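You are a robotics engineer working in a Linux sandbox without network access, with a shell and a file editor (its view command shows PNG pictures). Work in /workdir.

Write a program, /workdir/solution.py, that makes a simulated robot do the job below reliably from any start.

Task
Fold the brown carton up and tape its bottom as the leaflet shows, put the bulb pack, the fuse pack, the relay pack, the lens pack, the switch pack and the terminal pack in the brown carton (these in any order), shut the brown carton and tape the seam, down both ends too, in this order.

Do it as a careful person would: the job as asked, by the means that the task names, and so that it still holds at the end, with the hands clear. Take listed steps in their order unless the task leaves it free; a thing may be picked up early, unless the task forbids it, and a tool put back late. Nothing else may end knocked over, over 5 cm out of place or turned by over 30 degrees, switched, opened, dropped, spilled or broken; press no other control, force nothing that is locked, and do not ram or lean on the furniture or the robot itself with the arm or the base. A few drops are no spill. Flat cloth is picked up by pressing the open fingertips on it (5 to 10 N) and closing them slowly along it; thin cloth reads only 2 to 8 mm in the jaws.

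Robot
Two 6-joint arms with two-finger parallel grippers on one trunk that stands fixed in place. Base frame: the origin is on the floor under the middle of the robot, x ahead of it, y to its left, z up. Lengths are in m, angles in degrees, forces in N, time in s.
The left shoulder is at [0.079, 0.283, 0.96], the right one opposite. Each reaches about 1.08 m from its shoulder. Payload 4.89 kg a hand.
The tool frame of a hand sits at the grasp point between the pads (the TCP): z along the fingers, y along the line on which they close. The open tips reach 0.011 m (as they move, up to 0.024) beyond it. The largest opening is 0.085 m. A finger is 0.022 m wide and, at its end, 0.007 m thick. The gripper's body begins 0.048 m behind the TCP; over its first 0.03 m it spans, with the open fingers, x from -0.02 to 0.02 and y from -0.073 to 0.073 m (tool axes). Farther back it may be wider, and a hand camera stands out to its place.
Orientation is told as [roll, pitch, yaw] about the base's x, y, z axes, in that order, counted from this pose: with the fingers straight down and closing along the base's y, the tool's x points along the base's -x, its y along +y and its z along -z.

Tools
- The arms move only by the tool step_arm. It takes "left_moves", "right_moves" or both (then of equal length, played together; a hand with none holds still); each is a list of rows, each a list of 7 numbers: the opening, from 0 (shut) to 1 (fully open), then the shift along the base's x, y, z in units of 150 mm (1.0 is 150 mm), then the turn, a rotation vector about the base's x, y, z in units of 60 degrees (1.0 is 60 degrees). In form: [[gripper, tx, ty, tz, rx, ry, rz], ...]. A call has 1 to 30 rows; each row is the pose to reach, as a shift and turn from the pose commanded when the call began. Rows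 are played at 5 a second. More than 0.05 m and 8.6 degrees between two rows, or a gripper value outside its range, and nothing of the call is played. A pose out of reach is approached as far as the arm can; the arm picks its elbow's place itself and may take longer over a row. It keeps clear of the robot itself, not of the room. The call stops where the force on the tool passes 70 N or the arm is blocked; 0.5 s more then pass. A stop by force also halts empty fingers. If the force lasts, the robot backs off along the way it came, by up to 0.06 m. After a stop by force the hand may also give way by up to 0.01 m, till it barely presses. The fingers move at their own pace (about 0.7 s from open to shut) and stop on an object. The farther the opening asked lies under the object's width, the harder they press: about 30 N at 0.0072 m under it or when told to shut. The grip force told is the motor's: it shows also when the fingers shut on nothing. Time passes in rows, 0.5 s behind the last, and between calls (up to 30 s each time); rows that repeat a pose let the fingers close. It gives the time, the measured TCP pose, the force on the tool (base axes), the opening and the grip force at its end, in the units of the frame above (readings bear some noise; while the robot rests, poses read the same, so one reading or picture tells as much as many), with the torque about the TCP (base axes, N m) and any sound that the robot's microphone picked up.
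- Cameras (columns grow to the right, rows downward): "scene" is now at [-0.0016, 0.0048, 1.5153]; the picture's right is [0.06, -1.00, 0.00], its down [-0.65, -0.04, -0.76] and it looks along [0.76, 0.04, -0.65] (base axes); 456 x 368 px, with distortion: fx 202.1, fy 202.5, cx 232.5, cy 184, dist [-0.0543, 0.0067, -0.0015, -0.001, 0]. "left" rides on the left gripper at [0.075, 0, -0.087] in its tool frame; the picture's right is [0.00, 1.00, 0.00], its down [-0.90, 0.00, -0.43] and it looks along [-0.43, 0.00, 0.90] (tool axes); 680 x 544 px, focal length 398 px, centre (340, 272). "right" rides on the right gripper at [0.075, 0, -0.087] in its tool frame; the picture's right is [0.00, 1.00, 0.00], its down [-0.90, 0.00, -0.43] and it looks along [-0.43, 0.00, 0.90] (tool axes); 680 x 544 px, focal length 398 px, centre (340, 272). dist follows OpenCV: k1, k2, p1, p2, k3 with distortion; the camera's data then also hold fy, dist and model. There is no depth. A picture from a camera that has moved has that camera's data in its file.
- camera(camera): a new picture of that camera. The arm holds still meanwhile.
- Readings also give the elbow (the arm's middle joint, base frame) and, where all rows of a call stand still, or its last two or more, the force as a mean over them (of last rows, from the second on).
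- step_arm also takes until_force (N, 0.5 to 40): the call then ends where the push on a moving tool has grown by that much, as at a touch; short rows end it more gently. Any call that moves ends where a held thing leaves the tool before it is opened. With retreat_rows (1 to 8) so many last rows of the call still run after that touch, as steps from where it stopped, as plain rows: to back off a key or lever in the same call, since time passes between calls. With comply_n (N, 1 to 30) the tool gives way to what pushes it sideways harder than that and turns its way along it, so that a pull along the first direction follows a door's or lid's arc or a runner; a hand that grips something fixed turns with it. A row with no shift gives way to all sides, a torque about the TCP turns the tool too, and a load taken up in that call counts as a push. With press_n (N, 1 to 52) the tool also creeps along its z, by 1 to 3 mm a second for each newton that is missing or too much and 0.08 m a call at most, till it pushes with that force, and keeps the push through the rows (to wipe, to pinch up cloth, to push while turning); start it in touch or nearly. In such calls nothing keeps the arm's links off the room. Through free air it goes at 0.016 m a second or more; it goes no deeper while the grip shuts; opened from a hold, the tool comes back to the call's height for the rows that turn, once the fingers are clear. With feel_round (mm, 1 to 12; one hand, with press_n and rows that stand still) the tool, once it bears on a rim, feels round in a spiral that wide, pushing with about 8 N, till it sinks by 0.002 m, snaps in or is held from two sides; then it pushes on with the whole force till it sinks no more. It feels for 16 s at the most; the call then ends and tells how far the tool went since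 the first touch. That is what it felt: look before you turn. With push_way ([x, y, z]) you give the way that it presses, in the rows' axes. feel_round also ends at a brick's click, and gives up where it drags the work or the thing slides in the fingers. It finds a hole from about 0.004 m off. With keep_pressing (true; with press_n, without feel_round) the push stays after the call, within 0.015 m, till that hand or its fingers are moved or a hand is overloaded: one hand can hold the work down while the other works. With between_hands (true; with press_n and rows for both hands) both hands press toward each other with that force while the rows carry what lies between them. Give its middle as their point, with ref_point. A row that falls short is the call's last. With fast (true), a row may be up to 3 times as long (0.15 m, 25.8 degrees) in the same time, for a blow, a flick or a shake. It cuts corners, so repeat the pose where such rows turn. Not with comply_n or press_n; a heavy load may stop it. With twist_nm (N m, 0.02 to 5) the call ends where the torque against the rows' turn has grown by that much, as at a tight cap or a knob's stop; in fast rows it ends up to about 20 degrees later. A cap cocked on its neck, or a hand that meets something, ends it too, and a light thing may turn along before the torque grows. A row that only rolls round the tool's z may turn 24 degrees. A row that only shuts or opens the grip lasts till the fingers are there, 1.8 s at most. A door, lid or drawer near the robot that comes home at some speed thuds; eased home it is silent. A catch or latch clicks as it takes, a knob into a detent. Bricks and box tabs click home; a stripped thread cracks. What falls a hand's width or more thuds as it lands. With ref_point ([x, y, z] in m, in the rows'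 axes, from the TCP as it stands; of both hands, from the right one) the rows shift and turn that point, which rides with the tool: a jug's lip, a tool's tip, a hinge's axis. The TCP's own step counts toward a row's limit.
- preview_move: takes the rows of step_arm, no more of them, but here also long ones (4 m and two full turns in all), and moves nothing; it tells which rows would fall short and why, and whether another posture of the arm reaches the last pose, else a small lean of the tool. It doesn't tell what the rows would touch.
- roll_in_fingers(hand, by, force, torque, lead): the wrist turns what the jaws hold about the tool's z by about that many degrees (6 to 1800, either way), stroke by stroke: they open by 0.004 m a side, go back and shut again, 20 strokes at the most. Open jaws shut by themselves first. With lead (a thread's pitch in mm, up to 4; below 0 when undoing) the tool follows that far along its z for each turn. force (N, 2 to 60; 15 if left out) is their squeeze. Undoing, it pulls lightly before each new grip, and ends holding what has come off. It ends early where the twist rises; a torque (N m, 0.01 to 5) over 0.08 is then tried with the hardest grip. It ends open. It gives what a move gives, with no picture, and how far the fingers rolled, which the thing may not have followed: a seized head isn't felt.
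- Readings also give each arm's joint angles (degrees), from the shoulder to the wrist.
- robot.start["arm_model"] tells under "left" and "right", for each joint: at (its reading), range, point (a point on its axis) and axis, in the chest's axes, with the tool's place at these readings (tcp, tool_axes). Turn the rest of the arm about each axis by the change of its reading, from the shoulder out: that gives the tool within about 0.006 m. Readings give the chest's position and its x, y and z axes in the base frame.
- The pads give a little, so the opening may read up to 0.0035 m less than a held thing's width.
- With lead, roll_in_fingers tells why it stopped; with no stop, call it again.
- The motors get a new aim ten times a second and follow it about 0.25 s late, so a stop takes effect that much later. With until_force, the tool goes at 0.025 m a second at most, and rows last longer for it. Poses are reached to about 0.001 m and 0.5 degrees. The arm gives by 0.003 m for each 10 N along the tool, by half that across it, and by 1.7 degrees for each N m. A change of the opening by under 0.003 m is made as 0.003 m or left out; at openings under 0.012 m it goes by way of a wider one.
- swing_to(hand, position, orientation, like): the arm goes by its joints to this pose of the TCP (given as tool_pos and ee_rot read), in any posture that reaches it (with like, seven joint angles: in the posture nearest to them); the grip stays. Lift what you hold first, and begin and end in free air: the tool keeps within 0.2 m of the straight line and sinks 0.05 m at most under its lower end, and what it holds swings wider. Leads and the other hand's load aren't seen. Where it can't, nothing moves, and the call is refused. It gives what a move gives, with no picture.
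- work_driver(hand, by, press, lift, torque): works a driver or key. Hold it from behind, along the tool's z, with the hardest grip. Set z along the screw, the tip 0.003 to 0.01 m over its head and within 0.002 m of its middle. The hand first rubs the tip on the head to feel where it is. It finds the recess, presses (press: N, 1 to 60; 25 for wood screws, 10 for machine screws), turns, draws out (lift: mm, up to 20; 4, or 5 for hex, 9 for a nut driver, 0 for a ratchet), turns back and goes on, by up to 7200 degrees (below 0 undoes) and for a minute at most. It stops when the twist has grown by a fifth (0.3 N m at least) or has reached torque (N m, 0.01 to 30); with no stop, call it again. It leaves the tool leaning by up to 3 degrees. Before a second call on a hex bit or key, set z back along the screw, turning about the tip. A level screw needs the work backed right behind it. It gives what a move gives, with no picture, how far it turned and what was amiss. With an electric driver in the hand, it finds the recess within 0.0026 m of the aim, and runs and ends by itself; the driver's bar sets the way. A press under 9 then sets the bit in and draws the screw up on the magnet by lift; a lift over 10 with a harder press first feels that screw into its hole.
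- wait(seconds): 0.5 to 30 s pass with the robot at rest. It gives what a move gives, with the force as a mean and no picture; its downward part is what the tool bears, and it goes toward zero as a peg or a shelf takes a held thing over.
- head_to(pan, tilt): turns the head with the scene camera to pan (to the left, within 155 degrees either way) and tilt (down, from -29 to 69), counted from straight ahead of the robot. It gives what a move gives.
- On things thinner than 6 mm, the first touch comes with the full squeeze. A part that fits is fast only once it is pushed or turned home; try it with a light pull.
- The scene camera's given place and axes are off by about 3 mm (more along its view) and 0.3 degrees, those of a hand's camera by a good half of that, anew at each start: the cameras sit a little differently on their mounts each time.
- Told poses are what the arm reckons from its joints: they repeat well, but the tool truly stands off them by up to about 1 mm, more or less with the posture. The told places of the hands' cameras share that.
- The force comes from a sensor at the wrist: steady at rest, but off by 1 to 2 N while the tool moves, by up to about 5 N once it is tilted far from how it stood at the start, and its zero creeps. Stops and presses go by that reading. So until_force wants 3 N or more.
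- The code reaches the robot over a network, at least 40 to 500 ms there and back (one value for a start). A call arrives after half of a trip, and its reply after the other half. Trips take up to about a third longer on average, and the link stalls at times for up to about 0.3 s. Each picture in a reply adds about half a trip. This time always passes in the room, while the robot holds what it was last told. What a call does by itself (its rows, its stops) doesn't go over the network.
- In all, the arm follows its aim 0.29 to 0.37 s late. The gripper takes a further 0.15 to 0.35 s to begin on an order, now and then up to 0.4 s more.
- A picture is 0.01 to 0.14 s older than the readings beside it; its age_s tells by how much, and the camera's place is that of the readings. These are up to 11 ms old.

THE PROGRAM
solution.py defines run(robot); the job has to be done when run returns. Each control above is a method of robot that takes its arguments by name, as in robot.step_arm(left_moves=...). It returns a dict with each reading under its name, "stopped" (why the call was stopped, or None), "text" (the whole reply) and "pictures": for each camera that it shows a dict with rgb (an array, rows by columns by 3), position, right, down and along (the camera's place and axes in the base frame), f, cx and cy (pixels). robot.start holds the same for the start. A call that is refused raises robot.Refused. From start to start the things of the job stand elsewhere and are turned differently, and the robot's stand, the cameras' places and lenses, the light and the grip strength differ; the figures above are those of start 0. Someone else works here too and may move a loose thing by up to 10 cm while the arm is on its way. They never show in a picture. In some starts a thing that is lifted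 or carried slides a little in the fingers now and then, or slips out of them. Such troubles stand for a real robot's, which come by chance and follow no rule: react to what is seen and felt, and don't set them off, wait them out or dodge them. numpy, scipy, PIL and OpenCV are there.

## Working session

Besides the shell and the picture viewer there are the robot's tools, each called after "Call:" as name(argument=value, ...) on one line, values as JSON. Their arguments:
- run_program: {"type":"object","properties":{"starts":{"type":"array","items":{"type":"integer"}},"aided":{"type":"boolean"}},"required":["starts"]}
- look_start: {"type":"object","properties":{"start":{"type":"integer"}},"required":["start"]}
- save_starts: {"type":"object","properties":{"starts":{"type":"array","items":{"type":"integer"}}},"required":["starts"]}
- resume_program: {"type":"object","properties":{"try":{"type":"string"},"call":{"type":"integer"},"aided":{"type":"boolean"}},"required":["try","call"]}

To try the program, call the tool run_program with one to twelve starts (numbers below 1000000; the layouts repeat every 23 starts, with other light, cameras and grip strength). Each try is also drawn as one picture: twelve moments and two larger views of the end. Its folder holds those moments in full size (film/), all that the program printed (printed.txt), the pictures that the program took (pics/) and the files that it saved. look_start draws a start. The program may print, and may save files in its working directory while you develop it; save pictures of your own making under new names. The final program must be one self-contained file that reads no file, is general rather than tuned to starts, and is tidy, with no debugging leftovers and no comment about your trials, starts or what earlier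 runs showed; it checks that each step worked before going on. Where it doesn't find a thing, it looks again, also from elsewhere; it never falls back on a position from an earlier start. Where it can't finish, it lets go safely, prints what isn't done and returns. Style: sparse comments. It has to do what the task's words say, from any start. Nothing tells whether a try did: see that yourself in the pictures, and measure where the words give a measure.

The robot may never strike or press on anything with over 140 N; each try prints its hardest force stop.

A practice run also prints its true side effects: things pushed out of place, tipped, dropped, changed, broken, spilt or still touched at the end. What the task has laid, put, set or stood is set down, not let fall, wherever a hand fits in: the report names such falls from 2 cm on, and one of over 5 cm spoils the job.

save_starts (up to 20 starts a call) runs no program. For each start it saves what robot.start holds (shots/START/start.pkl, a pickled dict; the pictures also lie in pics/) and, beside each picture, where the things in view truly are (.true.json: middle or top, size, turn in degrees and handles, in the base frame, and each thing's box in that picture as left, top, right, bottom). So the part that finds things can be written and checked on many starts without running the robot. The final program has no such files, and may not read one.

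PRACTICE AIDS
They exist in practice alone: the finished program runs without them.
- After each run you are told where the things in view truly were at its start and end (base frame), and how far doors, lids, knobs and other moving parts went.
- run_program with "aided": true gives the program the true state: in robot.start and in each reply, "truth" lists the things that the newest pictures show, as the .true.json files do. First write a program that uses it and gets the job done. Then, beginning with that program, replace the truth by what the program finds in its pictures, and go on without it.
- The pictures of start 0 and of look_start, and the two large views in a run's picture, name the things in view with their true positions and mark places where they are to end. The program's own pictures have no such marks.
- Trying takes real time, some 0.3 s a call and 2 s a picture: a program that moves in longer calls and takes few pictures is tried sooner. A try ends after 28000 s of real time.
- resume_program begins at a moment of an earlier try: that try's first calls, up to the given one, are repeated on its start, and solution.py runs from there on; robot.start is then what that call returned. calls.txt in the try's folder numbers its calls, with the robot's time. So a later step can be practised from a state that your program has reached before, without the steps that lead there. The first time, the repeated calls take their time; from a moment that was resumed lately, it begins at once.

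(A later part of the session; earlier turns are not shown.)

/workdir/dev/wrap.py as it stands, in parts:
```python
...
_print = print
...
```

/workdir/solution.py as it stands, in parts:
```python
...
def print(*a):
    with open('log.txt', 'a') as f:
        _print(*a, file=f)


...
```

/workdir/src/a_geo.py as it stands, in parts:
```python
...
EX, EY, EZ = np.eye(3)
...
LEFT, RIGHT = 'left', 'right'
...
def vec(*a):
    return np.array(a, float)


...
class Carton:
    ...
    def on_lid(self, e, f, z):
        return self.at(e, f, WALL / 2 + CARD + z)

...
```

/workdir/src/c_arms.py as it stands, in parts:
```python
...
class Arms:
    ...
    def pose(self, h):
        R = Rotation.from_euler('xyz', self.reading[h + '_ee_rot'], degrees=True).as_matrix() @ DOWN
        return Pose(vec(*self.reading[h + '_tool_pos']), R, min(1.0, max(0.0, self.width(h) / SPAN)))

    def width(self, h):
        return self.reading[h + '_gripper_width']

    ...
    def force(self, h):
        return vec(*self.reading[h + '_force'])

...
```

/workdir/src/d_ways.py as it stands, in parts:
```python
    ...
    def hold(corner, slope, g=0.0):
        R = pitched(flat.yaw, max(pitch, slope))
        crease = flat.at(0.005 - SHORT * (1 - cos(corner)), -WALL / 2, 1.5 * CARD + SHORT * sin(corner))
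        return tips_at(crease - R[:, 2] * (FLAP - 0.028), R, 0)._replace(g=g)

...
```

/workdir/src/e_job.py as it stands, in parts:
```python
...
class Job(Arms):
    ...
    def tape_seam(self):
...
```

```bash
cd /workdir && cat src/d_ways.py
```

```text
# ---------------------------------------------------------------- the hands' ways
# Each plan is a dict of stages, and each stage gives the poses for one hand or for both.

def up(pose, by, g=None):
    return shifted(pose, EZ * by, g)


def viewing(h, target, swing, slant, distance):
    """The open hand with target in the free part of its picture, seen from about the hand's shoulder."""
    yaw = bearing(target - shoulder(h)) + swing * -SIDE[h]
    R = leaning(yaw, slant - 14)
    return Pose(target - distance * (heading(yaw) * sin(slant) - EZ * cos(slant)) - R @ CAMERA, R, 1)


def pinching(carton, name, angle, along, reach, lean, flip, g=0.0):
    """Fingers on both faces of a flap, reach from its crease, swung by lean along it."""
    crease, way, rise, normal = carton.flap(name, angle)
    R = frame(way * sin(lean) - rise * cos(lean), normal * flip)
    return tips_at(crease + way * along + rise * reach + normal * CARD / 2, R, 0)._replace(g=g)


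def pushing(carton, name, angle, along, reach, R, g, off=0.0, face=1):
    """Fingertips on the outer (or inner) face of a flap."""
    crease, way, rise, normal = carton.flap(name, angle)
    return touching(crease + way * along + rise * reach + normal * (CARD * (face > 0) + off * face), normal * face, R, g)


def pitched(yaw, pitch):
    """Tool axes for a flap that points at the robot: one finger under it, the camera to the right."""
    f = heading(yaw + 90)
    return frame(f * cos(pitch) - EZ * sin(pitch), -EZ * cos(pitch) - f * sin(pitch))


def blended(carton, goal, t):
    return replace(carton, x=carton.x + (goal.x - carton.x) * t, y=carton.y + (goal.y - carton.y) * t,
                   yaw=carton.yaw + (goal.yaw - carton.yaw) * t)


def dragging_plan(flat, goal):
    """The open right hand presses on the flat carton and slides it to goal."""
    way = [tips_at(blended(flat, goal, t).at(0, 0, 2 * CARD - 0.002), leaning(blended(flat, goal, t).yaw + 90, 0), 1) for t in np.linspace(0, 1, 6)]
    return {'hover': {RIGHT: [up(way[0], 0.12)]}, 'near': {RIGHT: [up(way[0], 0.015)]}, 'drag': {RIGHT: way},
            'leave': {RIGHT: [up(way[-1], 0.12)]}}


def opening_plan(flat, lean, pitch):
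    """The left hand pins the lower wall at its end crease; the right lifts the upper wall by its flap."""
    e, homeward = flat.e, heading(bearing(shoulder(LEFT) - flat.middle))

    def pin(corner, press):
        normal = EZ * cos(corner) - e * sin(corner)
        edge = flat.at(-0.18, 0, CARD) + 0.009 * (e * cos(corner) + EZ * sin(corner))
        edge += normal * (CARD + max(0.0, 0.022 * sin(corner - lean)) - press)
        return tips_at(edge + 0.011 * (e * cos(lean) + EZ * sin(lean)), leaning(flat.yaw, lean), 0.85)

    def scoop(out, z):
        R = pitched(flat.yaw, 35)
        return tips_at(flat.at(0.005, -out, z) - R[:, 1] * 0.3 * SPAN / 2, R, 0.3)

    def hold(corner, slope, g=0.0):
        R = pitched(flat.yaw, max(pitch, slope))
        crease = flat.at(0.005 - SHORT * (1 - cos(corner)), -WALL / 2, 1.5 * CARD + SHORT * sin(corner))
        return tips_at(crease - R[:, 2] * (FLAP - 0.028), R, 0)._replace(g=g)

    rising, falling = [12, 16, *range(20, 91, 5)], (80, 70, 60, 50, 40, 35)
    return {
        'hover': {LEFT: [shifted(pin(2, -0.06), homeward * 0.04)], RIGHT: [scoop(0.16, 0.09)]},
        'near': {LEFT: [pin(2, -0.01)], RIGHT: [scoop(0.135, 0.0065)]},
        'pin': {LEFT: [pin(2, 0.008)]},
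        'scoop': {RIGHT: [scoop(*at) for at in ((0.12, 0.0065), (0.116, 0.011), (0.105, 0.012), (0.098, 0.016), (0.098, 0.026))]},
        'reach': {RIGHT: [hold(9, 22, 0.15)]},
        'open': {LEFT: [pin(c, max(0.001, 0.008 - c * 0.00015)) for c in rising] + [pin(c, 0) for c in falling],
                 RIGHT: [hold(c + 1, 25 - c * 0.4) for c in rising] + [hold(c, 0) for c in falling]},
        'leave': {LEFT: [shifted(pin(35, 0), EZ * 0.03 - e * 0.01 + homeward * 0.015), shifted(pin(35, 0), EZ * 0.1 + homeward * 0.08)]},
    }


def standing_plan(start, carton):
    """Swings the carton that the right hand holds level by a flap till it hangs, and stands it on its other flaps."""
    goal = pinching(carton, 'left', 0, -0.07, FLAP - 0.028, 0, -1)
    yaw, f = bearing(start.R[:, 0]), carton.f
    # the carton's foot drags till it hangs, and is then swung out to the left
    return {
        'swing': {RIGHT: [Pose(start.p + EZ * 0.085, pitched(yaw, 20), 0), Pose(vec(*start.p[:2], goal.p[2] + 0.06), pitched(yaw, 55), 0),
                          Pose(goal.p + EZ * 0.06 - f * 0.06, pitched(carton.yaw, 75), 0), shifted(goal, EZ * 0.02 - f * 0.02)]},
        'stand': {RIGHT: [shifted(goal, EZ * 0.002 - f * 0.02), goal]},
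        'leave': {RIGHT: [up(goal, 0.07, 0.3)]},
    }


def squaring_plan(carton, goal, beyond, lean, bend, left, right):
    """Both hands take the short flaps, shear the tube beyond square and set it down square at goal."""
    def hands(state, lift, g=0.0, out=0.0):
        return [up(pinching(state, name, -out, k * 0.012, FLAP - 0.034, -k * lean, flip, g), lift)
                for name, k, flip in (('near', -1, left), ('far', 1, right))]

    def stage(*pairs):
        return dict(zip(SIDE, map(list, zip(*pairs))))

    def mixed(t):
        return replace(blended(carton, goal, t), corner=carton.corner + (beyond - carton.corner) * t)

    return {
        'hover': stage(hands(carton, 0.06, 0.3)),
        'reach': stage(hands(carton, 0, 0.3)),
        'shear': stage(hands(carton, 0.008), *(hands(mixed(t), 0.008, out=bend * min(1.0, 2 * t)) for t in steps(0, 1, 0.06))),
        'square': stage(*(hands(replace(goal, corner=c), 0.008, out=bend) for c in steps(beyond, 90, 6)), hands(goal, 0, out=bend)),
        'leave': stage([backed(pose, 0.05) for pose in hands(goal, 0, 0.6, bend)]),
    }


def short_flaps_plan(carton, beyond, leans, left, right):
    """Both short flaps are pushed in together, far enough to stay low."""
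    plan = {'hover': {}, 'fold': {}, 'leave': {}}
    for h, name, flip, slant in ((LEFT, 'near', left, leans[0]), (RIGHT, 'far', right, leans[1])):
        out, angle = carton.crease(name)[2], getattr(carton, name)
        R = frame(-EZ * cos(slant) - out * sin(slant), cross(out, EZ) * flip)
        first = pushing(carton, name, angle, 0, 0.05, R, 0.3, 0.018)
        fold = [pushing(carton, name, a, 0, 0.05, R, 0.3) for a in (*np.linspace(angle, beyond, 17), *np.linspace(beyond, 55, 9))]
        plan['hover'][h], plan['fold'][h], plan['leave'][h] = [backed(first, 0.06)], [first] + fold, [backed(fold[-1], 0.08)]
    return plan


def tip_reach_on_flap(angle):
    return 0.055 - 0.015 * max(0.0, angle - 45) / 45


def straddling(carton, angle, off=0.0):
    """The open left hand with one finger on the left flap; at 90 degrees it stands across the seam."""
    crease, way, rise, normal = carton.flap('left', angle)
    tip = crease - way * 0.04 + rise * tip_reach_on_flap(angle) + normal * (CARD + off)
    return tips_at(tip - carton.f * 0.4 * SPAN + EZ * 0.011 * sin(35), leaning(carton.yaw, 35), 0.8)


def closing(carton, angle, off=0.0):
    """The shut right hand on the outside of the right flap."""
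    return pushing(carton, 'right', angle, 0.05, tip_reach_on_flap(angle), leaning(carton.yaw + 90, 25), 0, off)


def long_flaps_plan(carton):
    """The left flap is laid over the short ones while these are held down; then both long ones are shut and held."""
    def pinch(angle, g=0.0):
        return pinching(carton, 'left', angle, -0.078, 0.046, 60, 1, g)

    press = touching(carton.on_lid(0, -0.022, -0.0096), EZ, leaning(carton.yaw + 90, 10), 1)
    outside = shifted(closing(carton, carton.right, 0.018), -carton.f * 0.018)
    return {
        'hover': {LEFT: [backed(pinch(carton.left, 0.4), 0.06)], RIGHT: [up(press, 0.11)]},
        'reach': {LEFT: [pinch(carton.left, 0.4)]},
        'press': {RIGHT: [up(press, 0.045), press]},
        'lay': {LEFT: [pinch(a) for a in steps(carton.left, 60, 8)]},
        'cross': {RIGHT: [up(press, 0.11), up(outside, 0.07), outside]},
        'shut right': {RIGHT: [closing(carton, a) for a in (carton.right, *steps(carton.right, 96, 8))]},
        'ease': {LEFT: [pinch(a) for a in (50, 42, 35)]},
        'change': {LEFT: [backed(pinch(35, 0.25), 0.07), up(backed(pinch(35, 0.25), 0.06), 0.05),
                          up(straddling(carton, 12, 0.015), 0.05), straddling(carton, 12, 0.015)]},
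        'shut left': {LEFT: [straddling(carton, a) for a in steps(20, 90, 8)] + [up(straddling(carton, 90), -0.009)]},
        'leave': {RIGHT: [up(closing(carton, 96), 0.08)]},
    }


def shutting_plan(carton):
    """For long flaps that already lie over the short ones."""
    plan = long_flaps_plan(replace(carton, right=25))
    return {'hover': {LEFT: plan['change'][LEFT][-2:-1], RIGHT: plan['cross'][RIGHT][-2:-1]},
            'reach': {LEFT: plan['change'][LEFT][-1:], RIGHT: plan['cross'][RIGHT][-1:]},
            **{stage: plan[stage] for stage in ('shut right', 'shut left', 'leave')}}


Hold = namedtuple('Hold', 'roller R')


def on_handle(gun, lean, half_turns=0, place=HANDLE):
    """The fingers on the gun's handle, swung by lean toward its head."""
    return Pose(gun.at(place), leaning(gun.yaw, lean) @ turn(EZ, 180 * half_turns), 0.6)


def gun_hold(lean):
    """The roller and the gun's axes in the tool frame."""
    R = on_handle(Gun(0, 0, 0), lean).R.T
    return Hold(R @ (ROLLER - HANDLE), R)


def gun_between(gun, goal, t):
    """The gun on its way to goal, turning about its roll, and so that its handle does not swing to the back on the right."""
    yaw = goal.yaw + (wrap(gun.yaw + 45) - 45 - goal.yaw) * (1 - t)
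    x, y, _ = gun.at(ROLL) + (goal.at(ROLL) - gun.at(ROLL)) * t - Gun(0, 0, yaw, gun.side).at(ROLL)
    return Gun(x, y, yaw, gun.side)


def handling_plan(way):
    """The right hand takes hold at the first pose of a way and lets go at its last."""
    return {'hover': {RIGHT: [backed(way[0], 0.09)]}, 'reach': {RIGHT: way[:1]}, 'carry': {RIGHT: [pose._replace(g=0) for pose in way]},
            'leave': {RIGHT: way[-1:] * 4 + [backed(way[-1], 0.09)]}}


def sliding_plan(gun, goal, lean, half_turns):
    """Takes the gun to goal by its handle, without lifting its head off the table."""
    way = [on_handle(gun_between(gun, goal, t), lean, half_turns, HANDLE - EX * 0.04) for t in np.linspace(0, 1, 16)]
    return handling_plan(way[:1] + [up(pose, 0.003) for pose in way] + way[-1:])


def righting_plan(gun):
    """The level hand takes the end of the handle, beyond the table's edge, and turns the gun over its roll."""
    ahead = heading(gun.yaw)
    grasp = Pose(gun.middle - ahead * 0.035, frame(ahead, EZ), 1)
    return handling_plan([carried(grasp, turn(ahead, a), grasp.p, grasp.p + EZ * (0.083 * sin(a) + 0.029 * (abs(cos(a)) - 1)))
                          for a in range(0, 181, 10)])


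def raking_plan(roll, goal, yaw, lean):
    """The fingers come down on the gun's roll, behind the knob of its hub, and draw it to goal."""
    first, last = (touching(p + unit(roll - goal) * 0.022, EZ, leaning(yaw, lean), 0.15) for p in (roll, goal))
    return {'hover': {RIGHT: [up(first, 0.08)]}, 'touch': {RIGHT: [up(first, -0.014)]}, 'draw': {RIGHT: [first, last]}}


def rolling(carton, hold, along, high, tilt):
    """The right hand with the roller's middle at a place over the seam and the gun swung by tilt from hanging."""
    ahead = carton.e * sin(tilt) - EZ * cos(tilt)
    R = axes(ahead, cross(ahead, carton.f)) @ hold.R.T
    return Pose(carton.on_lid(along, 0, high) - R @ hold.roller, R, 0)


def roll_at(hand, hold):
    return hand.p + hand.R @ (hold.roller + hold.R @ (ROLL - ROLLER))


def swinging(hold, x, y, yaw, dip):
    """The right hand with the gun's roll over a place, and its head dipped and just clear of the table."""
    hand = Pose(np.zeros(3), turn(EZ, yaw) @ turn(EY, dip) @ hold.R.T, 0)
    return shifted(hand, vec(x, y, TABLE + 0.065) - (*roll_at(hand, hold)[:2], (hand.R @ hold.roller)[2]))


def bringing_way(carton, hold, start, place, yaw):
    """Carries the gun low and level to place, turning it to yaw, and then tips it up behind the carton."""
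    first = vec(*roll_at(start, hold)[:2], bearing(start.R @ hold.R[:, 0]), 0)
    level = vec(*place, yaw, 0)
    hanging = vec(*roll_at(rolling(carton, hold, 0.17, 0, 0), hold)[:2], carton.yaw - 90, 90)
    stations = [first, level, level + (hanging - level) * (0.35, 0.35, 0.7, 0.5), hanging]
    way = [first] + [at for a, b in zip(stations, stations[1:]) for at in np.linspace(a, b, 7)[1:]]
    return [swinging(hold, *at) for at in way] + [rolling(carton, hold, 0.15, 0.02, 0)]


def taping_plan(carton, hold, lean, far=0.0, lid=0.0, beside=0.0, near=0.0):
    """Up the far wall, along the seam and down the near wall; the last four add to the press at these places."""
    def gun(*places):
        return {RIGHT: [rolling(carton, hold, *place) for place in places]}

    z = unit(carton.e - carton.f) * sin(lean) - EZ * cos(lean)
    side = touching(carton.on_lid(0, 0.06, -0.008), EZ, frame(z, cross(z, carton.f)), 0)
    a, b, top, low, lower = 0.114 - far, -0.112 + near, 0.0075 - lid, -0.055, -0.074
    return {
        'ready': {**gun((0.15, 0.02, 0)), LEFT: [up(straddling(carton, 90), -0.009)]},
        'behind': gun((0.145, -0.02, -15), (0.135, low, -15)),
        'far wall': gun((a, low, -15)),
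        'rise': gun((a, -0.002, -15), *((a - 0.009 * (1 - cos(t)), top - 0.0095 * (1 - sin(t)), t / 6 - 15) for t in (20, 45, 70, 90))),
        'lid': gun((0.095, top, 0)),
        'first third': gun((0.04, top, 0)),
        'change': {LEFT: [up(straddling(carton, 90), 0.025), Pose(carton.on_lid(-0.07, 0.06, 0.06), side.R, 0), up(side, 0.035), up(side, 0.01)]},
        'beside': {LEFT: [up(side, -beside)]},
        'seam': gun((-0.03, top, 15), (-0.1, top, 35)),
        'corner': gun((-0.112, top, 40), (-0.124, top - 0.0055, 45), (-0.126, top - 0.0155, 50), (-0.124, top - 0.0195, 55)),
        'near wall': gun((b, top - 0.0195, 55)),
        'sink': gun((b, lower, 55)),
        'part': gun((-0.17, lower, 46), (-0.17, 0.09, 36)),
        'back': {**gun((-0.1, 0.07, 30), (0.03, 0.05, 10), (0.15, 0.05, 0)), LEFT: [backed(side, 0.06)]},
    }


def tipped(carton):
    """The carton after a quarter turn about its seam that brings its top to the left."""
    return replace(carton, stance='side' if carton.stance == 'inverted' else 'upright', near=0, far=0, left=0, right=0)


def tipping_way(carton, goal, h, slant, swing, flip, press):
    """One hand's share in squeezing the end walls and giving the carton a quarter turn."""
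    out = -SIDE[h] * carton.e
    away = EZ * cos(swing) - carton.f * sin(swing)
    R = frame(-out * cos(slant) - away * sin(slant), cross(away, out) * flip)
    wall = touching(carton.middle + out * (LONG / 2 + CARD) - away * 0.004, out, R, 0.6)
    held = shifted(wall, -out * press)

    def at(t, lift):
        angle = 90 * t
        R = turn(EZ, (goal.yaw - carton.yaw) * t) @ turn(carton.e, -angle)
        below = WALL / 2 + FLAP if carton.stance == 'inverted' else SHORT / 2 + CARD
        beside = SHORT / 2 + CARD if carton.stance == 'inverted' else WALL / 2 + CARD
        middle = carton.middle + (goal.middle - carton.middle) * t
        middle[2] = TABLE + below * cos(angle) + beside * sin(angle) + lift
        return carried(held, R, carton.middle, middle)

    carry = [at(0, 0.012)] + [at(t, 0.022) for t in steps(0, 0.93, 0.06)] + [at(1, 0.012)]
    out_then = -SIDE[h] * goal.e
    return {'hover': [shifted(wall, out * 0.03 + EZ * 0.03)], 'near': [shifted(wall, out * 0.008)], 'squeeze': [held],
            'carry': carry, 'set': [at(1, 0)], 'leave': [shifted(at(1, 0), out_then * 0.025), shifted(at(1, 0.05), out_then * 0.035)]}


def joined(left, right):
    return {stage: {LEFT: left[stage], RIGHT: right[stage]} for stage in left}


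def holding(pack, across, lean, half_turns, slack):
    """Fingers on the upper half of the two sides that lie across one of the pack's level axes."""
    R = leaning(pack.yaw + 90 * (1 - across) + 180 * half_turns, lean)
    return Pose(pack.middle + EZ * (pack.size[2] / 2 - 0.012) - R[:, 2] * 0.013, R, (pack.size[across] + slack) / SPAN)


def fetching_plan(h, pack, *grip):
    grasp = holding(pack, *grip, 0.022)
    return {'hover': {h: [backed(grasp, 0.08)]}, 'reach': {h: [grasp]}, 'lift': {h: [up(holding(pack, *grip, 0), 0.05)]}}


def setting_plan(h, berth, *grip):
    """Sets the held pack down, rolled onto the lower edge that faces the berth's open side."""
    pack, toward, roll, high = berth
    edge = pack.middle + toward * pack.size[1] / 2 - EZ * pack.size[2] / 2
    held, free = (carried(holding(pack, *grip, slack), turn(cross(EZ, toward), roll), edge, edge) for slack in (0, 0.01))
    return {'hover': {h: [up(held, high)]}, 'sink': {h: [up(held, z) for z in steps(high, 0, 0.04)]},
            'release': {h: [free] * 3}, 'leave': {h: [backed(free, 0.025), up(backed(free, 0.025), high - 0.025)]}}


Berth = namedtuple('Berth', 'pack toward roll high')


def berth_in(carton, size, column, row, base=None):
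    """A place for a pack in the carton; the outer columns lie on the short flaps and need the hand leant inward."""
    floor = base or TABLE + CARD * (1 + abs(column))
    pack = Pack(*carton.at(0.062 * column, 0.033 * row, 0)[:2], carton.yaw + 90, floor, size)
    return Berth(pack, -carton.e * (column or 1), 20 * abs(column), TABLE + 0.2 - floor)


def spreading_plan(carton, beyond, lean, flip):
    """The long flaps are pushed outward together from inside, so that a hand fits between them."""
    ways = []
    for name, R in (('left', leaning(carton.yaw, lean)), ('right', leaning(carton.yaw + 90 * (1 - flip), 0))):
        angle, along = getattr(carton, name), -0.03 * FLAPS[name][1]
        first = pushing(carton, name, angle, along, 0.05, R, 0, 0.012, -1)
        spread = [pushing(carton, name, a, along, 0.05, R, 0, 0, -1) for a in (*np.linspace(angle, -beyond, 10), -55, -40)]
        ways.append({'hover': [backed(first, 0.06)], 'spread': [first] + spread, 'leave': [backed(spread[-1], 0.07)]})
    return joined(*ways)


def shifting_plan(carton, goal, name, lean, flip):
    """The right hand takes an upper flap and slides the carton to goal."""
    def hand(t, lift=0.0, g=0.0):
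        return up(pinching(blended(carton, goal, t), name, None, 0, FLAP - 0.03, lean, flip, g), lift)

    return {'hover': {RIGHT: [backed(hand(0, g=0.4), 0.06)]}, 'reach': {RIGHT: [hand(0, g=0.4)]},
            'slide': {RIGHT: [hand(t, 0.001) for t in np.linspace(0, 1, 12)] + [hand(1)]},
            'leave': {RIGHT: [backed(hand(1, g=0.4), 0.06)]}}


def flattened(plan):
    """The poses of all stages in turn, with a resting hand's pose repeated."""
    ways = {h: [] for stage in plan.values() for h in stage}
    for stage in plan.values():
        count = max(map(len, stage.values()))
        for h, way in ways.items():
            part = stage.get(h) or way[-1:]
            way += part + part[-1:] * (count - len(part))
    return ways
```

```bash
cd /workdir && cat dev/wrap.py dev/build dev/peek.py dev/odd.py; for s in 20 24 31; do echo "== $s"; grep -n -i -E "fail|not felt|bear" runs/056_start$s/log.txt | cut -c1-220 | head -14; done
```

```text
# ======================================================= development harness
import pickle, os, time, traceback
np.set_printoptions(suppress=True, precision=4, linewidth=200)


_print = print


def print(*a):
    with open('log.txt', 'a') as f:
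        _print(*a, file=f)


class Counter:
    pics = []
    def __init__(self, robot, n):
        self.r, self.n, self.start, self.Refused, self.truth = robot, n, robot.start, robot.Refused, {}

    def __getattr__(self, name):
        def call(**kw):
            self.n += 1
            out = getattr(self.r, name)(**kw)
            if name == 'camera':
                self.pics = self.pics[-1:] + [dict(out['pictures'][kw['camera']])]
                self.truth.update({t['name']: t for t in out.get('truth') or []})
            elif name == 'step_arm':
                self.truth = {}
            odd = [l for l in out['text'].split('\n') if re.search('stopped|out of reach|leant|thud|touch', l)]
            if odd: print('   #%d' % self.n, ' | '.join(odd)[:260])
            return out
        return call


def fmt(c):
    if c is None: return 'None'
    if isinstance(c, Carton):
        return '%s(%.4f %.4f %.1f c%.0f n%.0f f%.0f r%.0f l%.0f)' % (c.stance[:3], c.x, c.y, c.yaw, c.corner, c.near, c.far, c.right, c.left)
    return '(%.4f %.4f %.1f)' % (c.x, c.y, c.yaw)


def truth_line(T, c):
    H = {''.join(w[0] for w in n.replace('brown carton ', '').split()): t for n, t in T.items() if 'now' in t and 'carton' in n}
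    b, s = T.get('brown carton'), ''
    if b:
        if c.stance == 'flat': m = vec(*b['centre']) + c.e * 0.075
        elif c.stance == 'side': m = vec(*b['centre'])
        else:
            k = 1 if (vec(*b['centre']) - c.middle) @ c.f < 0 else -1
            cor = H['lw']['now'] if 'lw' in H else 90
            yaw = c.yaw + wrap(b['yaw'] - c.yaw, 180)
            m = vec(*b['centre']) + k * (heading(yaw + cor) * 0.075 + heading(yaw + 90) * 0.0018)
        W = [T.get('brown carton %s wall' % k) for k in ('left', 'right')]
        if all(W) and c.stance != 'flat': m = (vec(*W[0]['centre']) + vec(*W[1]['centre'])) / 2
        s = 'err e%.1f f%.1f yaw%.1f' % ((c.middle - m) @ c.e * 1000, (c.middle - m) @ c.f * 1000, wrap(c.yaw - b['yaw'], 180))
    return s + ' ' + ' '.join('%s=%.0f' % (k, t['now']) for k, t in sorted(H.items()) if k[-1] == 'f' or k == 'lw')


def pack_error(T, name, p):
    t = T.get(name + ' pack')
    return 'err %.1f %.1f z%.1f yaw%.0f' % (*(p.middle - vec(*t['centre'])) * 1000, wrap(p.yaw - t['yaw'], 180)) if t else ''


_fit_carton = fit_carton
LAST = {}


def fit_carton(views, guess, edge, far, free=()):
    out = _fit_carton(views, guess, edge, far, free)
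    job = LAST['job']
    print('   #%d see %s q%.2f %s' % (job.robot.n, fmt(out[0]), out[1], truth_line(job.robot.truth, out[0])))
    dump('fit', dict(views=[v.rec for v in views], guess=vars(guess), edge=edge, far=far, free=free, out=vars(out[0]), truth=job.robot.truth))
    return out


_outline_fit = outline_fit


def outline_fit(views, carton, edge):
    q = _outline_fit(views, carton, edge)
    print('   #%d stays q%.2f' % (LAST['job'].robot.n, q))
    dump('stay', dict(views=[v.rec for v in views], guess=vars(carton), edge=edge, truth=LAST['job'].robot.truth))
    return q


def _failed(self, *a):
    Exception.__init__(self, *a)
    line = '!! #%d %s %s' % (LAST['job'].robot.n, repr(self)[:110], [f.name + ':%d' % f.lineno for f in traceback.extract_stack() if f.filename == _failed.__code__.co_filename and f.name not in ('method', 'run', 'script', 'work', '_failed')])
    print(line); _print(line)


Failed.__init__ = _failed


def logged(name, say):
    inner = globals()[name]

    def outer(*a):
        out = inner(*a)
        print('   #%d' % LAST['job'].robot.n, say(out, *a))
        return out
    globals()[name] = outer


logged('tape_share', lambda out, views, carton, k: 'tape %d %.2f %s' % (k, out, '' if out > 0.95 else 'None'))
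logged('find_roller', lambda hold, *a: 'hold %s' % (hold and '%.4f %.1f' % (np.linalg.norm(hold.roller), np.degrees(np.arccos(-hold.R[0, 0])))))
logged('find_pack', lambda p, view, name, *a: 'seek %s %s' % (name, p and pack_error(LAST['job'].robot.truth, name, p)))


def dump(kind, data):
    pickle.dump(data, open('%s_%03d.pkl' % (kind, LAST['job'].robot.n), 'wb'))


def freeze(v):
    if isinstance(v, (Carton, Pack, Gun)): return ('@', type(v).__name__, vars(v))
    if isinstance(v, (Pose, Box, Hold)): return ('@', type(v).__name__, v._asdict())
    if isinstance(v, dict): return {k: freeze(x) for k, x in v.items()}
    return v


def thaw(v):
    if isinstance(v, tuple) and len(v) == 3 and isinstance(v[0], str) and v[0] == '@': return globals()[v[1]](**v[2])
    if isinstance(v, dict): return {k: thaw(x) for k, x in v.items()}
    return v


class Dev(Job):
    def views(self, *hands):
        views = super().views(*hands)
        for i, (h, v) in enumerate(zip(hands, views)):
            v.rec = dict(pic=self.robot.pics[-len(hands) + i], n=self.robot.n - len(hands) + 1 + i, h=h, white=self.white[h], balls=np.vstack([self.balls(k, False) for k in SIDE]),
                         pose={k: self.pose(k)._asdict() for k in SIDE}, truth=self.robot.truth)
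            pickle.dump(v.rec, open('view_%03d.pkl' % v.rec['n'], 'wb')); v.rec = v.rec['n']
        return views

    def mark(self, name):
        print('== #%d t%.0f %s %s' % (self.robot.n, self.reading['clock'], name, fmt(self.carton)), time.strftime('%H:%M'))
        dump('state', {k: freeze(v) for k, v in vars(self).items() if k not in ('robot', 'reading')})

    def see_gun(self):
        super().see_gun()
        print('   #%d gun' % self.robot.n, fmt(self.gun), self.gun.side)

    def bear(self, h, stage, way, force, free, extra):
        extra = super().bear(h, stage, way, force, free, extra)
        print('   bear %.4f %.1f' % (extra, -(self.force(h) - free) @ way))
        return extra

    def pack_stays(self, name, h):
        out = super().pack_stays(name, h)
        print('   #%d %s %s' % (self.robot.n, name, 'stays' if out else 'None'), pack_error(self.robot.truth, name, {**self.packs, **self.packed}[name]))
        return out

    def clasp(self, h, width):
        out = super().clasp(h, width)
        print('   clasp %.4f %.1f' % (self.width(h), self.squeeze(h)), out or None)
        return out

    def next_move(self, name):
        berth, t = super().next_move(name)
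        print('   ', name, t, fmt(berth.pack), berth.roll)
        return berth, t

    def seek_packs(self, names, place):
        names = list(names)
        if len(names) < 6: print("   missing %r" % names)
        super().seek_packs(names, place)

    def work(self):
        undone, why = super().work()
        if undone: raise Failed(undone[0])

    def peek(self, h=RIGHT, tag=''):
        self.views(h)
        print('   #%d peek %s' % (self.robot.n, tag), truth_line(self.robot.truth, self.carton), ' '.join('%s F%s w%.4f' % (h[0], self.reading[h + '_force'], self.width(h)) for h in SIDE))

    def show(self, tag=''):
        print('   #%d %s' % (self.robot.n, tag), ' '.join('%s F%s w%.4f' % (h[0], self.reading[h + '_force'], self.width(h)) for h in SIDE))


def traced(name):
    def method(self, *a, **k):
        self.mark(name)
        return getattr(Job, name)(self, *a, **k)
    setattr(Dev, name, method)


for _n in TRACE:
    traced(_n)


def run(robot):
    n = int(re.search(r'state_(\d+)', RESUME).group(1)) if RESUME else 0
    job = LAST['job'] = Dev(Counter(robot, n))
    if RESUME:
        vars(job).update(thaw(pickle.load(open(RESUME, 'rb'))))
    try:
        script(job)
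        _print('OK')
    except Exception as e:
        job.show('failed')
        _print('FAILED #%d' % job.robot.n, repr(e)[:160], [f.name + ':%d' % f.lineno for f in traceback.extract_tb(e.__traceback__) if f.name != 'method'][2:])
    job.mark('end')
#!/usr/bin/env python3
# build [steps,comma,separated|all] [state file]
import sys,glob
src=''.join(open(f).read() for f in sorted(glob.glob('/workdir/src/[a-z]_*.py')))
if len(sys.argv)>1:
    steps=sys.argv[1]; res=sys.argv[2] if len(sys.argv)>2 else ''
    if res and not res.startswith('/'): res='/workdir/runs/'+res
    src+='\nRESUME=%r\nTRACE=%r\n'%(res,open('/workdir/dev/trace.txt').read().split())
    src+=open('/workdir/dev/wrap.py').read()
    if steps.endswith('.py'): src+='\n'+open(steps).read()
    else: src+='\ndef script(job):\n'+''.join('    job.%s\n'%(s if '(' in s else s+'()') for s in steps.split(','))
open('/workdir/solution.py','w').write(src); compile(src,'solution.py','exec'); print(len(src.splitlines()),'lines')
import numpy as np
from PIL import Image
def run(robot):
    print({k:v for k,v in robot.start.items() if 'force' in k or 'tool_pos' in k or 'width' in k})
    ims=[]
    for c in ('left','right','scene'):
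        r=robot.camera(camera=c); ims.append(np.array(Image.fromarray(r['pictures'][c]['rgb']).resize((680,544))))
        for t in r.get('truth') or []:
            if 'top flap' in t['name'] or t['name']=='brown carton': print(c,t['name'],t.get('now'),t.get('yaw'),np.round(t['centre'],4))
    Image.fromarray(np.hstack(ims)).save('m.png')
import sys,glob,re
# odd.py run : the remarkable lines of each start's log
for d in sorted(glob.glob('/workdir/runs/%s*'%sys.argv[1])):
    L=open(d+'/log.txt').read().split('\n'); print('--',d.split('/')[-1],L[-2][:22]); step=''
    for i,l in enumerate(L):
        if l.startswith('=='): step=l.split()[3][:9]
        q=re.search(r' q(\d\.\d+)',l); e=re.search(r'err e(\S+) f(\S+)',l); pe=re.search(r'err (-?[\d.]+) (\S+) z',l)
        bad=l.startswith('!!') or 'None' in l and '==' not in l or ('stopped' in l and 'left the tool' not in l) or 'thud' in l or 'out of reach' in l or "missing ['" in l
        bad=bad or (q and float(q[1])<(0.33 if 'stays' in l else 0.62)) or (e and max(abs(float(e[1])),abs(float(e[2])))>6) or (pe and max(abs(float(pe[1])),abs(float(pe[2])))>6)
        bad=bad or ('left the tool' in l and step not in ('stand_car','tape_seam')) or (l.startswith('   tape') and l.count('1.0')<3)
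        if bad: print('  ',step,re.sub(r'; the commanded.*| [a-z]{2,3}=-?\d+','',l.strip())[:150])
== 20
16:   bear 0.0148 20.1
22:   bear 0.0023 6.9
23:   bear 0.0000 6.5
25:!! #154 Failed('the carton is not felt where it should be') ['seal:1772', 'tape_seam:1749', 'bear:2258', 'bear:1729']
44:!! #174 Failed('the carton was not found') ['look_again:2064', 'see_carton:1425']
62:!! #185 Failed('the carton was not found') ['look_again:2064', 'see_carton:1425']
80:!! #196 Failed('the carton was not found') ['look_again:2064', 'see_carton:1425']
81:!! #196 Failed('tape its bottom') []
82:   #196 failed l F[0.5, -0.7, -0.1] w0.0849 r F[-0.6, -0.8, -0.6] w0.0852
== 24
14:   bear 0.0160 20.5
20:   bear 0.0056 6.3
21:   bear 0.0031 8.1
24:!! #141 Failed('the carton is not felt where it should be') ['seal:1772', 'tape_seam:1749', 'bear:2258', 'bear:1729']
43:!! #161 Failed('the carton was not found') ['look_again:2064', 'see_carton:1425']
61:!! #172 Failed('the carton was not found') ['look_again:2064', 'see_carton:1425']
79:!! #183 Failed('the carton was not found') ['look_again:2064', 'see_carton:1425']
80:!! #183 Failed('tape its bottom') []
81:   #183 failed l F[0.4, -0.7, 1.0] w0.0852 r F[-0.3, -0.3, -1.5] w0.0852
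== 31
16:   bear 0.0160 19.3
23:!! #133 Failed('the carton is not felt where it should be') ['seal:1772', 'tape_seam:1744', 'bear:2258', 'bear:1729']
38:   bear 0.0158 20.2
42:!! #178 Failed('there is no room for the arms') ['seal:1771', 'fetch_gun:1660', 'low_way:1652', 'choose:778']
51:   bear 0.0160 20.3
55:!! #223 Failed('there is no room for the arms') ['seal:1771', 'fetch_gun:1660', 'low_way:1652', 'choose:778']
64:   bear 0.0160 17.3
68:!! #268 Failed('there is no room for the arms') ['seal:1771', 'fetch_gun:1660', 'low_way:1652', 'choose:778']
69:!! #268 Failed('tape its bottom') []
70:   #268 failed l F[2.5, 2.6, 16.0] w0.0716 r F[-0.3, 0.2, -2.8] w0.0220
```

```bash
cd /workdir && for s in 20 24 31; do echo "== $s"; sed -n 8,27p runs/056_start$s/log.txt | cut -c1-170; done; ls runs/056_start20 | head -50; sed -n 125,160p runs/056_start20/calls.txt | cut -c1-250
```

```text
== 20
== #46 t123 restore_gun inv(0.6880 -0.1389 -46.1 c90 n0 f0 r0 l0) 05:59
== #46 t123 fold_short_flaps inv(0.6880 -0.1389 -46.1 c90 n0 f0 r0 l0) 05:59
   #52 stays q0.61
   #59 see inv(0.6896 -0.1392 -45.3 c90 n59 f56 r0 l0) q0.77  
   #65 stays q0.51
   #73 see inv(0.6896 -0.1392 -45.3 c90 n61 f59 r0 l0) q0.78  
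== #73 t197 fold_long_flaps inv(0.6896 -0.1392 -45.3 c90 n61 f59 r0 l0) 06:01
   #78 stays q0.55
   bear 0.0148 20.1
   #97 see inv(0.6949 -0.1330 -44.4 c90 n90 f90 r90 l90) q0.82  
== #97 t256 take_gun inv(0.6949 -0.1330 -44.4 c90 n90 f90 r90 l90) 06:04
   #101 gun (0.7060 -0.6122 17.1) 1
   #115 hold 0.1864 42.1
== #115 t300 tape_seam inv(0.6949 -0.1330 -44.4 c90 n90 f90 r90 l90) 06:06
   bear 0.0023 6.9
   bear 0.0000 6.5
   #136 heard: snap, thud | stopped in row 4 (left hand): the held thing left the tool; the commanded pose is now the measured one
!! #154 Failed('the carton is not felt where it should be') ['seal:1772', 'tape_seam:1749', 'bear:2258', 'bear:1729']
== #154 t359 let_go inv(0.6949 -0.1330 -44.4 c90 n90 f90 r90 l90) 06:09
== #156 t366 put_gun_down inv(0.6949 -0.1330 -44.4 c90 n90 f90 r90 l90) 06:09
== 24
== #46 t130 restore_gun inv(0.6883 -0.1807 -46.7 c90 n0 f0 r0 l0) 05:57
== #46 t130 fold_short_flaps inv(0.6883 -0.1807 -46.7 c90 n0 f0 r0 l0) 05:57
   #52 stays q0.75
   #60 see inv(0.6870 -0.1788 -46.4 c90 n59 f59 r0 l0) q0.77  
== #60 t168 fold_long_flaps inv(0.6870 -0.1788 -46.4 c90 n59 f59 r0 l0) 05:59
   #65 stays q0.64
   bear 0.0160 20.5
   #84 see inv(0.6949 -0.1715 -45.8 c90 n90 f90 r90 l90) q0.86  
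== #84 t228 take_gun inv(0.6949 -0.1715 -45.8 c90 n90 f90 r90 l90) 06:01
   #88 gun (0.7331 -0.6035 26.8) 1
   #102 hold 0.1898 44.2
== #102 t276 tape_seam inv(0.6949 -0.1715 -45.8 c90 n90 f90 r90 l90) 06:04
   bear 0.0056 6.3
   bear 0.0031 8.1
   #123 stopped in row 4 (left hand): the held thing left the tool; the commanded pose is now the measured one
   #124 heard: thud, thud
!! #141 Failed('the carton is not felt where it should be') ['seal:1772', 'tape_seam:1749', 'bear:2258', 'bear:1729']
== #141 t336 let_go inv(0.6949 -0.1715 -45.8 c90 n90 f90 r90 l90) 06:07
== #143 t344 put_gun_down inv(0.6949 -0.1715 -45.8 c90 n90 f90 r90 l90) 06:07
   #156 see inv(0.6758 -0.1693 -55.6 c90 n90 f90 r52 l52) q0.09  
== 31
== #45 t126 restore_gun inv(0.7320 -0.1588 -47.4 c90 n0 f0 r0 l0) 05:57
== #45 t126 fold_short_flaps inv(0.7320 -0.1588 -47.4 c90 n0 f0 r0 l0) 05:57
   #51 stays q0.83
   #59 see inv(0.7290 -0.1562 -47.1 c90 n56 f59 r0 l0) q0.77  
   #65 stays q0.75
   #73 see inv(0.7289 -0.1557 -46.9 c90 n60 f61 r0 l0) q0.77  
== #73 t202 fold_long_flaps inv(0.7289 -0.1557 -46.9 c90 n60 f61 r0 l0) 06:00
   #78 stays q0.71
   bear 0.0160 19.3
   #97 see inv(0.7334 -0.1516 -46.0 c90 n90 f90 r90 l90) q0.90  
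== #97 t258 take_gun inv(0.7334 -0.1516 -46.0 c90 n90 f90 r90 l90) 06:02
   #101 gun (0.7666 -0.5277 16.8) 1
   #115 hold 0.1948 44.4
== #115 t304 tape_seam inv(0.7334 -0.1516 -46.0 c90 n90 f90 r90 l90) 06:05
   #116 heard: thud
!! #133 Failed('the carton is not felt where it should be') ['seal:1772', 'tape_seam:1744', 'bear:2258', 'bear:1729']
== #133 t328 let_go inv(0.7334 -0.1516 -46.0 c90 n90 f90 r90 l90) 06:06
   #135 stopped in row 3 (left hand): the held thing left the tool; the commanded pose is now the measured one
== #136 t335 put_gun_down inv(0.7334 -0.1516 -46.0 c90 n90 f90 r90 l90) 06:06
   #148 see inv(0.7065 -0.1645 -56.2 c90 n90 f90 r52 l52) q0.38  
calls.txt
film
film.png
fit_030.pkl
fit_046.pkl
fit_059.pkl
fit_073.pkl
fit_097.pkl
fit_169.pkl
fit_174.pkl
fit_180.pkl
fit_185.pkl
fit_191.pkl
fit_196.pkl
log.txt
pics
printed.txt
solution.py
state_005.pkl
state_030.pkl
state_046.pkl
state_073.pkl
state_097.pkl
state_115.pkl
state_154.pkl
state_156.pkl
state_174.pkl
state_185.pkl
state_196.pkl
stay_011.pkl
stay_035.pkl
stay_052.pkl
stay_065.pkl
stay_078.pkl
view_004.pkl
view_005.pkl
view_010.pkl
view_011.pkl
view_029.pkl
view_030.pkl
view_034.pkl
view_035.pkl
view_045.pkl
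view_046.pkl
view_051.pkl
view_052.pkl
view_058.pkl
view_059.pkl
view_064.pkl
view_065.pkl
125 313.3 s wait
126 319.2 s step_arm
127 320.6 s step_arm
128 321.8 s wait
129 322.9 s step_arm
130 324.1 s wait
131 325.1 s step_arm
132 326.3 s wait
133 327.4 s step_arm
134 328.6 s wait
135 331.6 s step_arm
136 333.2 s step_arm
137 337.0 s step_arm
138 338.2 s wait
139 340.1 s step_arm
140 341.3 s wait
141 342.5 s step_arm
142 343.8 s wait
143 345.0 s step_arm
144 346.2 s wait
145 347.4 s step_arm
146 348.7 s wait
147 349.9 s step_arm
148 351.1 s wait
149 352.4 s step_arm
150 353.6 s wait
151 354.9 s step_arm
152 356.1 s wait
153 357.4 s step_arm
154 358.6 s wait
155 360.9 s step_arm
156 366.5 s step_arm
157 373.4 s step_arm
158 374.4 s step_arm
159 377.0 s step_arm
160 379.1 s step_arm
```

```bash
cd /workdir && cat > dev/peek.py <<'EOF'
import numpy as np
from PIL import Image
def run(robot):
    print({k:v for k,v in robot.start.items() if 'force' in k or 'tool_pos' in k or 'width' in k or 'moment' in k})
    ims=[]; seen=set()
    for c in ('left','right','scene'):
        r=robot.camera(camera=c); ims.append(np.array(Image.fromarray(r['pictures'][c]['rgb']).resize((680,544))))
        for t in r.get('truth') or []:
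            if ('flap' in t['name'] or t['name']=='brown carton' or 'gun' in t['name'] or 'dispenser' in t['name']) and t['name'] not in seen:
                seen.add(t['name']); print(t['name'][-18:],t.get('now'),t.get('yaw'),np.round(t['centre'],3))
    Image.fromarray(np.hstack(ims)).save('m.png')
EOF
cp solution.py /tmp/sol_dev.py; cp dev/peek.py solution.py; cp -r src /tmp/src_w10
```

```text
(no output)
```

Call:
resume_program(try="056_start20", call=135, aided=true)

```text
start 20: the program ran to its end; ended at 333 s after 3 calls; force stops 0; side effects: post carton back bottom is still touched; post carton front bottom is still touched; post gun is still touched; picture: runs/057_start20/film.png
truly, at the start (base frame, m): brown carton middle [0.77, -0.234, 0.722], turned -87.0 degrees; bulb pack middle [0.82, -0.03, 0.742], turned 35.0 degrees; brown carton inside top [0.727, -0.236, 0.798], turned -87.0 degrees; fuse pack middle [0.893, 0.017, 0.742], turned 30.0 degrees; relay pack middle [0.777, 0.038, 0.742], turned 34.0 degrees; lens pack middle [0.85, 0.084, 0.742], turned 37.0 degrees; switch pack middle [0.734, 0.105, 0.742], turned 31.0 degrees; terminal pack middle [0.806, 0.151, 0.742], turned 33.0 degrees; brown carton left bottom flap middle [0.686, -0.208, 0.728], turned to 0.0 degrees (shut 90.0, open 0.0); brown carton front bottom flap middle [0.683, -0.238, 0.722], turned to 0.0 degrees (shut 90.0, open 0.0); brown carton left wall middle [0.768, -0.204, 0.728], turned to 2.0 degrees (shut 90.0, open 0.0); brown carton back bottom flap middle [0.691, -0.388, 0.731], turned to 0.0 degrees (shut 90.0, open 0.0); brown carton back wall middle [0.777, -0.384, 0.731], turned to 178.0 degrees (shut 90.0, open 0.0); brown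 carton left top flap middle [0.85, -0.2, 0.728], turned to 0.0 degrees (shut 90.0, open 0.0); green packing tray middle [0.813, 0.061, 0.726], turned 33.0 degrees; brown carton front top flap middle [0.856, -0.23, 0.722], turned to 0.0 degrees (shut 90.0, open 0.0)
truly, at the end (base frame, m): brown carton middle [0.639, -0.192, 0.844], turned -44.0 degrees; brown carton inside top [0.692, -0.137, 0.886], turned -44.0 degrees; fuse pack middle [0.893, 0.017, 0.742], turned 30.0 degrees; relay pack middle [0.777, 0.038, 0.742], turned 34.0 degrees; brown carton left bottom flap middle [0.643, -0.09, 0.888], turned to 90.0 degrees (shut 90.0, open 0.0); brown carton front bottom flap middle [0.666, -0.164, 0.892], turned to 90.3 degrees (shut 90.0, open 0.0); brown carton back bottom flap middle [0.721, -0.11, 0.892], turned to 90.3 degrees (shut 90.0, open 0.0); red tape gun middle [0.771, -0.211, 1.051], turned -58.0 degrees; brown carton left wall middle [0.616, -0.063, 0.844], turned to 89.1 degrees (shut 90.0, open 0.0); brown carton right bottom flap middle [0.743, -0.185, 0.888], turned to 90.0 degrees (shut 90.0, open 0.0); brown carton left top flap middle [0.616, -0.063, 0.761], turned to -0.4 degrees (shut 90.0, open 0.0); brown carton right wall middle [0.77, -0.211, 0.844], turned to 89.1 degrees (shut 90.0, open 0.0); brown carton front top flap middle [0.64, -0.191, 0.758], turned to 1.9 degrees (shut 90.0, open 0.0); green packing tray middle [0.813, 0.061, 0.726], turned 33.0 degrees
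truly, parts that move: brown carton left bottom flap turns from 90 (shut) to 0 (open) degrees: 0 at the start, 0 to 92.7 on the way, 90 at the end; brown carton front bottom flap turns from 90 (shut) to 0 (open) degrees: 0 at the start, 0 to 90.3 on the way, 90.3 at the end; brown carton left wall turns from 90 (shut) to 0 (open) degrees: 2 at the start, 2 to 135 on the way, 89.1 at the end; brown carton back bottom flap turns from 90 (shut) to 0 (open) degrees: 0 at the start, -16.4 to 90.3 on the way, 90.3 at the end; brown carton back wall turns from 90 (shut) to 0 (open) degrees: 178 at the start, 45 to 178 on the way, 90.9 at the end; brown carton left top flap turns from 90 (shut) to 0 (open) degrees: 0 at the start, -0.4 to 0 on the way, -0.4 at the end; brown carton front top flap turns from 90 (shut) to 0 (open) degrees: 0 at the start, 0 to 5.4 on the way, 1.9 at the end; brown carton back top flap turns from 90 (shut) to 0 (open) degrees: 0 at the start, 0 to 4 on the way, 4 at the end
{'left_tool_pos': [0.6551, -0.1039, 0.9119], 'left_force': [-0.6, -0.2, 19.8], 'left_moment': [0.01, 0.18, 0.01], 'left_gripper_width': 0.0711, 'left_gripper_force': 7.5, 'right_tool_pos': [0.7454, -0.1884, 1.0913], 'right_force': [5.4, -5.7, 2.8], 'right_moment': [-0.78, -1.6, 0.07], 'right_gripper_width': 0.0327, 'right_gripper_force': 24.2}
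brown carton None -44.0 [ 0.639 -0.192  0.844]
n left bottom flap 90.0 None [ 0.643 -0.09   0.888]
 front bottom flap 90.3 None [ 0.666 -0.164  0.892]
n back bottom flap 90.3 None [ 0.721 -0.11   0.892]
red tape gun None -58.0 [ 0.771 -0.211  1.051]
 right bottom flap 90.0 None [ 0.743 -0.185  0.888]
rton left top flap -0.4 None [ 0.616 -0.063  0.761]
ton front top flap 1.9 None [ 0.64  -0.191  0.758]
```

View /workdir/runs/057_start20/m.png

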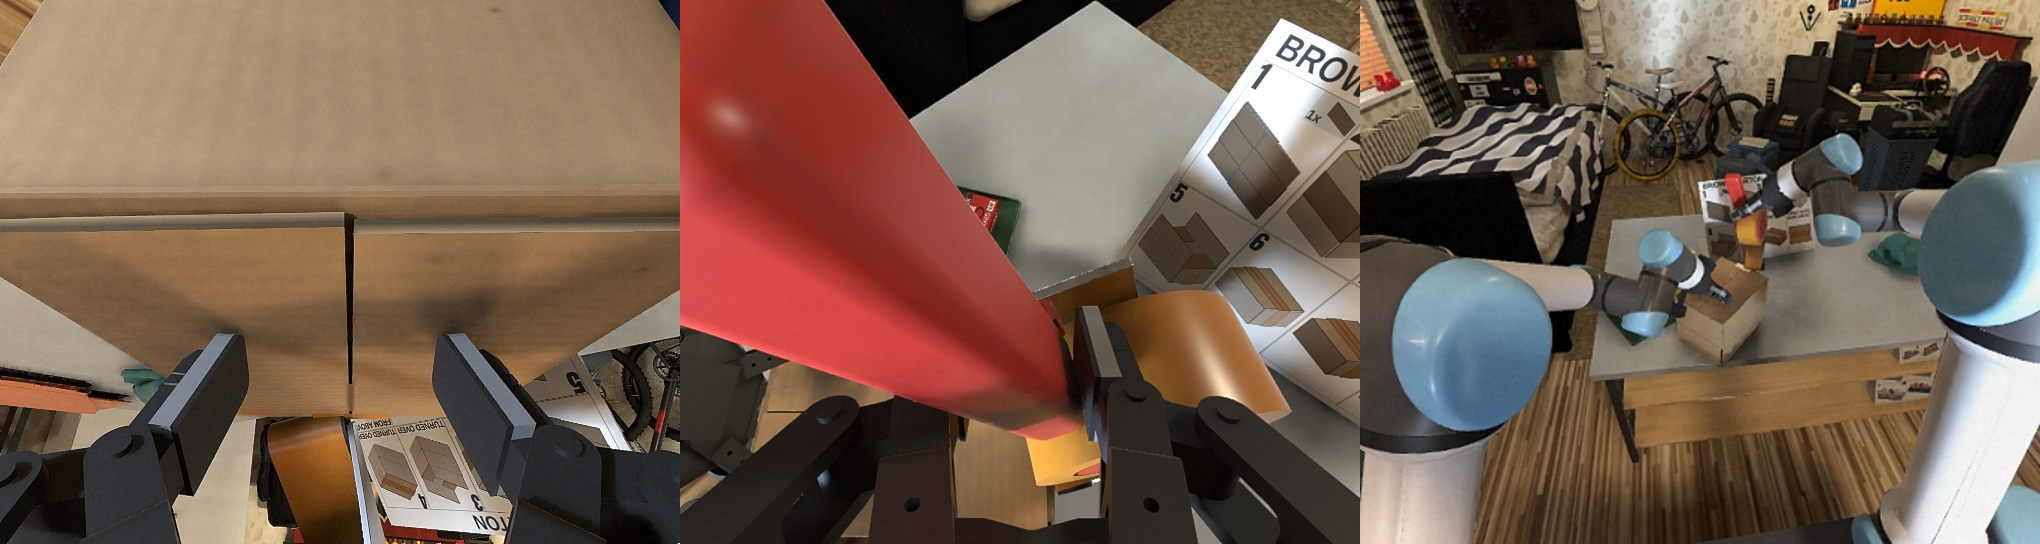

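```bash
cd /workdir && cat > dev/e36.py <<'EOF'
def script(job):
    inner = job.play
    def play(ways, **how):
        out = inner(ways, **how)
        r = job.robot.r.camera(camera='scene')
        T = {t['name']: t for t in r.get('truth') or []}
        g, c = T.get('red tape gun'), job.carton
        hand = job.pose(RIGHT)
        F, L = job.force(RIGHT), job.force(LEFT)
        roller = hand.p + hand.R @ job.hold.roller - c.on_lid(0, 0, 0) if job.hold else EZ * 0
        _print('#%d' % job.robot.n, ''.join(h[0] for h in ways), 'roller e%.0f z%.0f' % (roller @ c.e * 1000, roller[2] * 1000), 'F e%.1f f%.1f z%.1f w%.4f' % (F @ c.e, F @ c.f, F[2], job.width(RIGHT)), 'L e%.1f z%.1f' % (L @ c.e, L[2]),
               g and np.round(hand.R.T @ (vec(*g['centre']) - hand.p) * 1000))
        return out
    job.play = play
    job.tape_seam()
EOF
dev/build dev/e36.py 056_start20/state_115.pkl
```

```text
2332 lines
```

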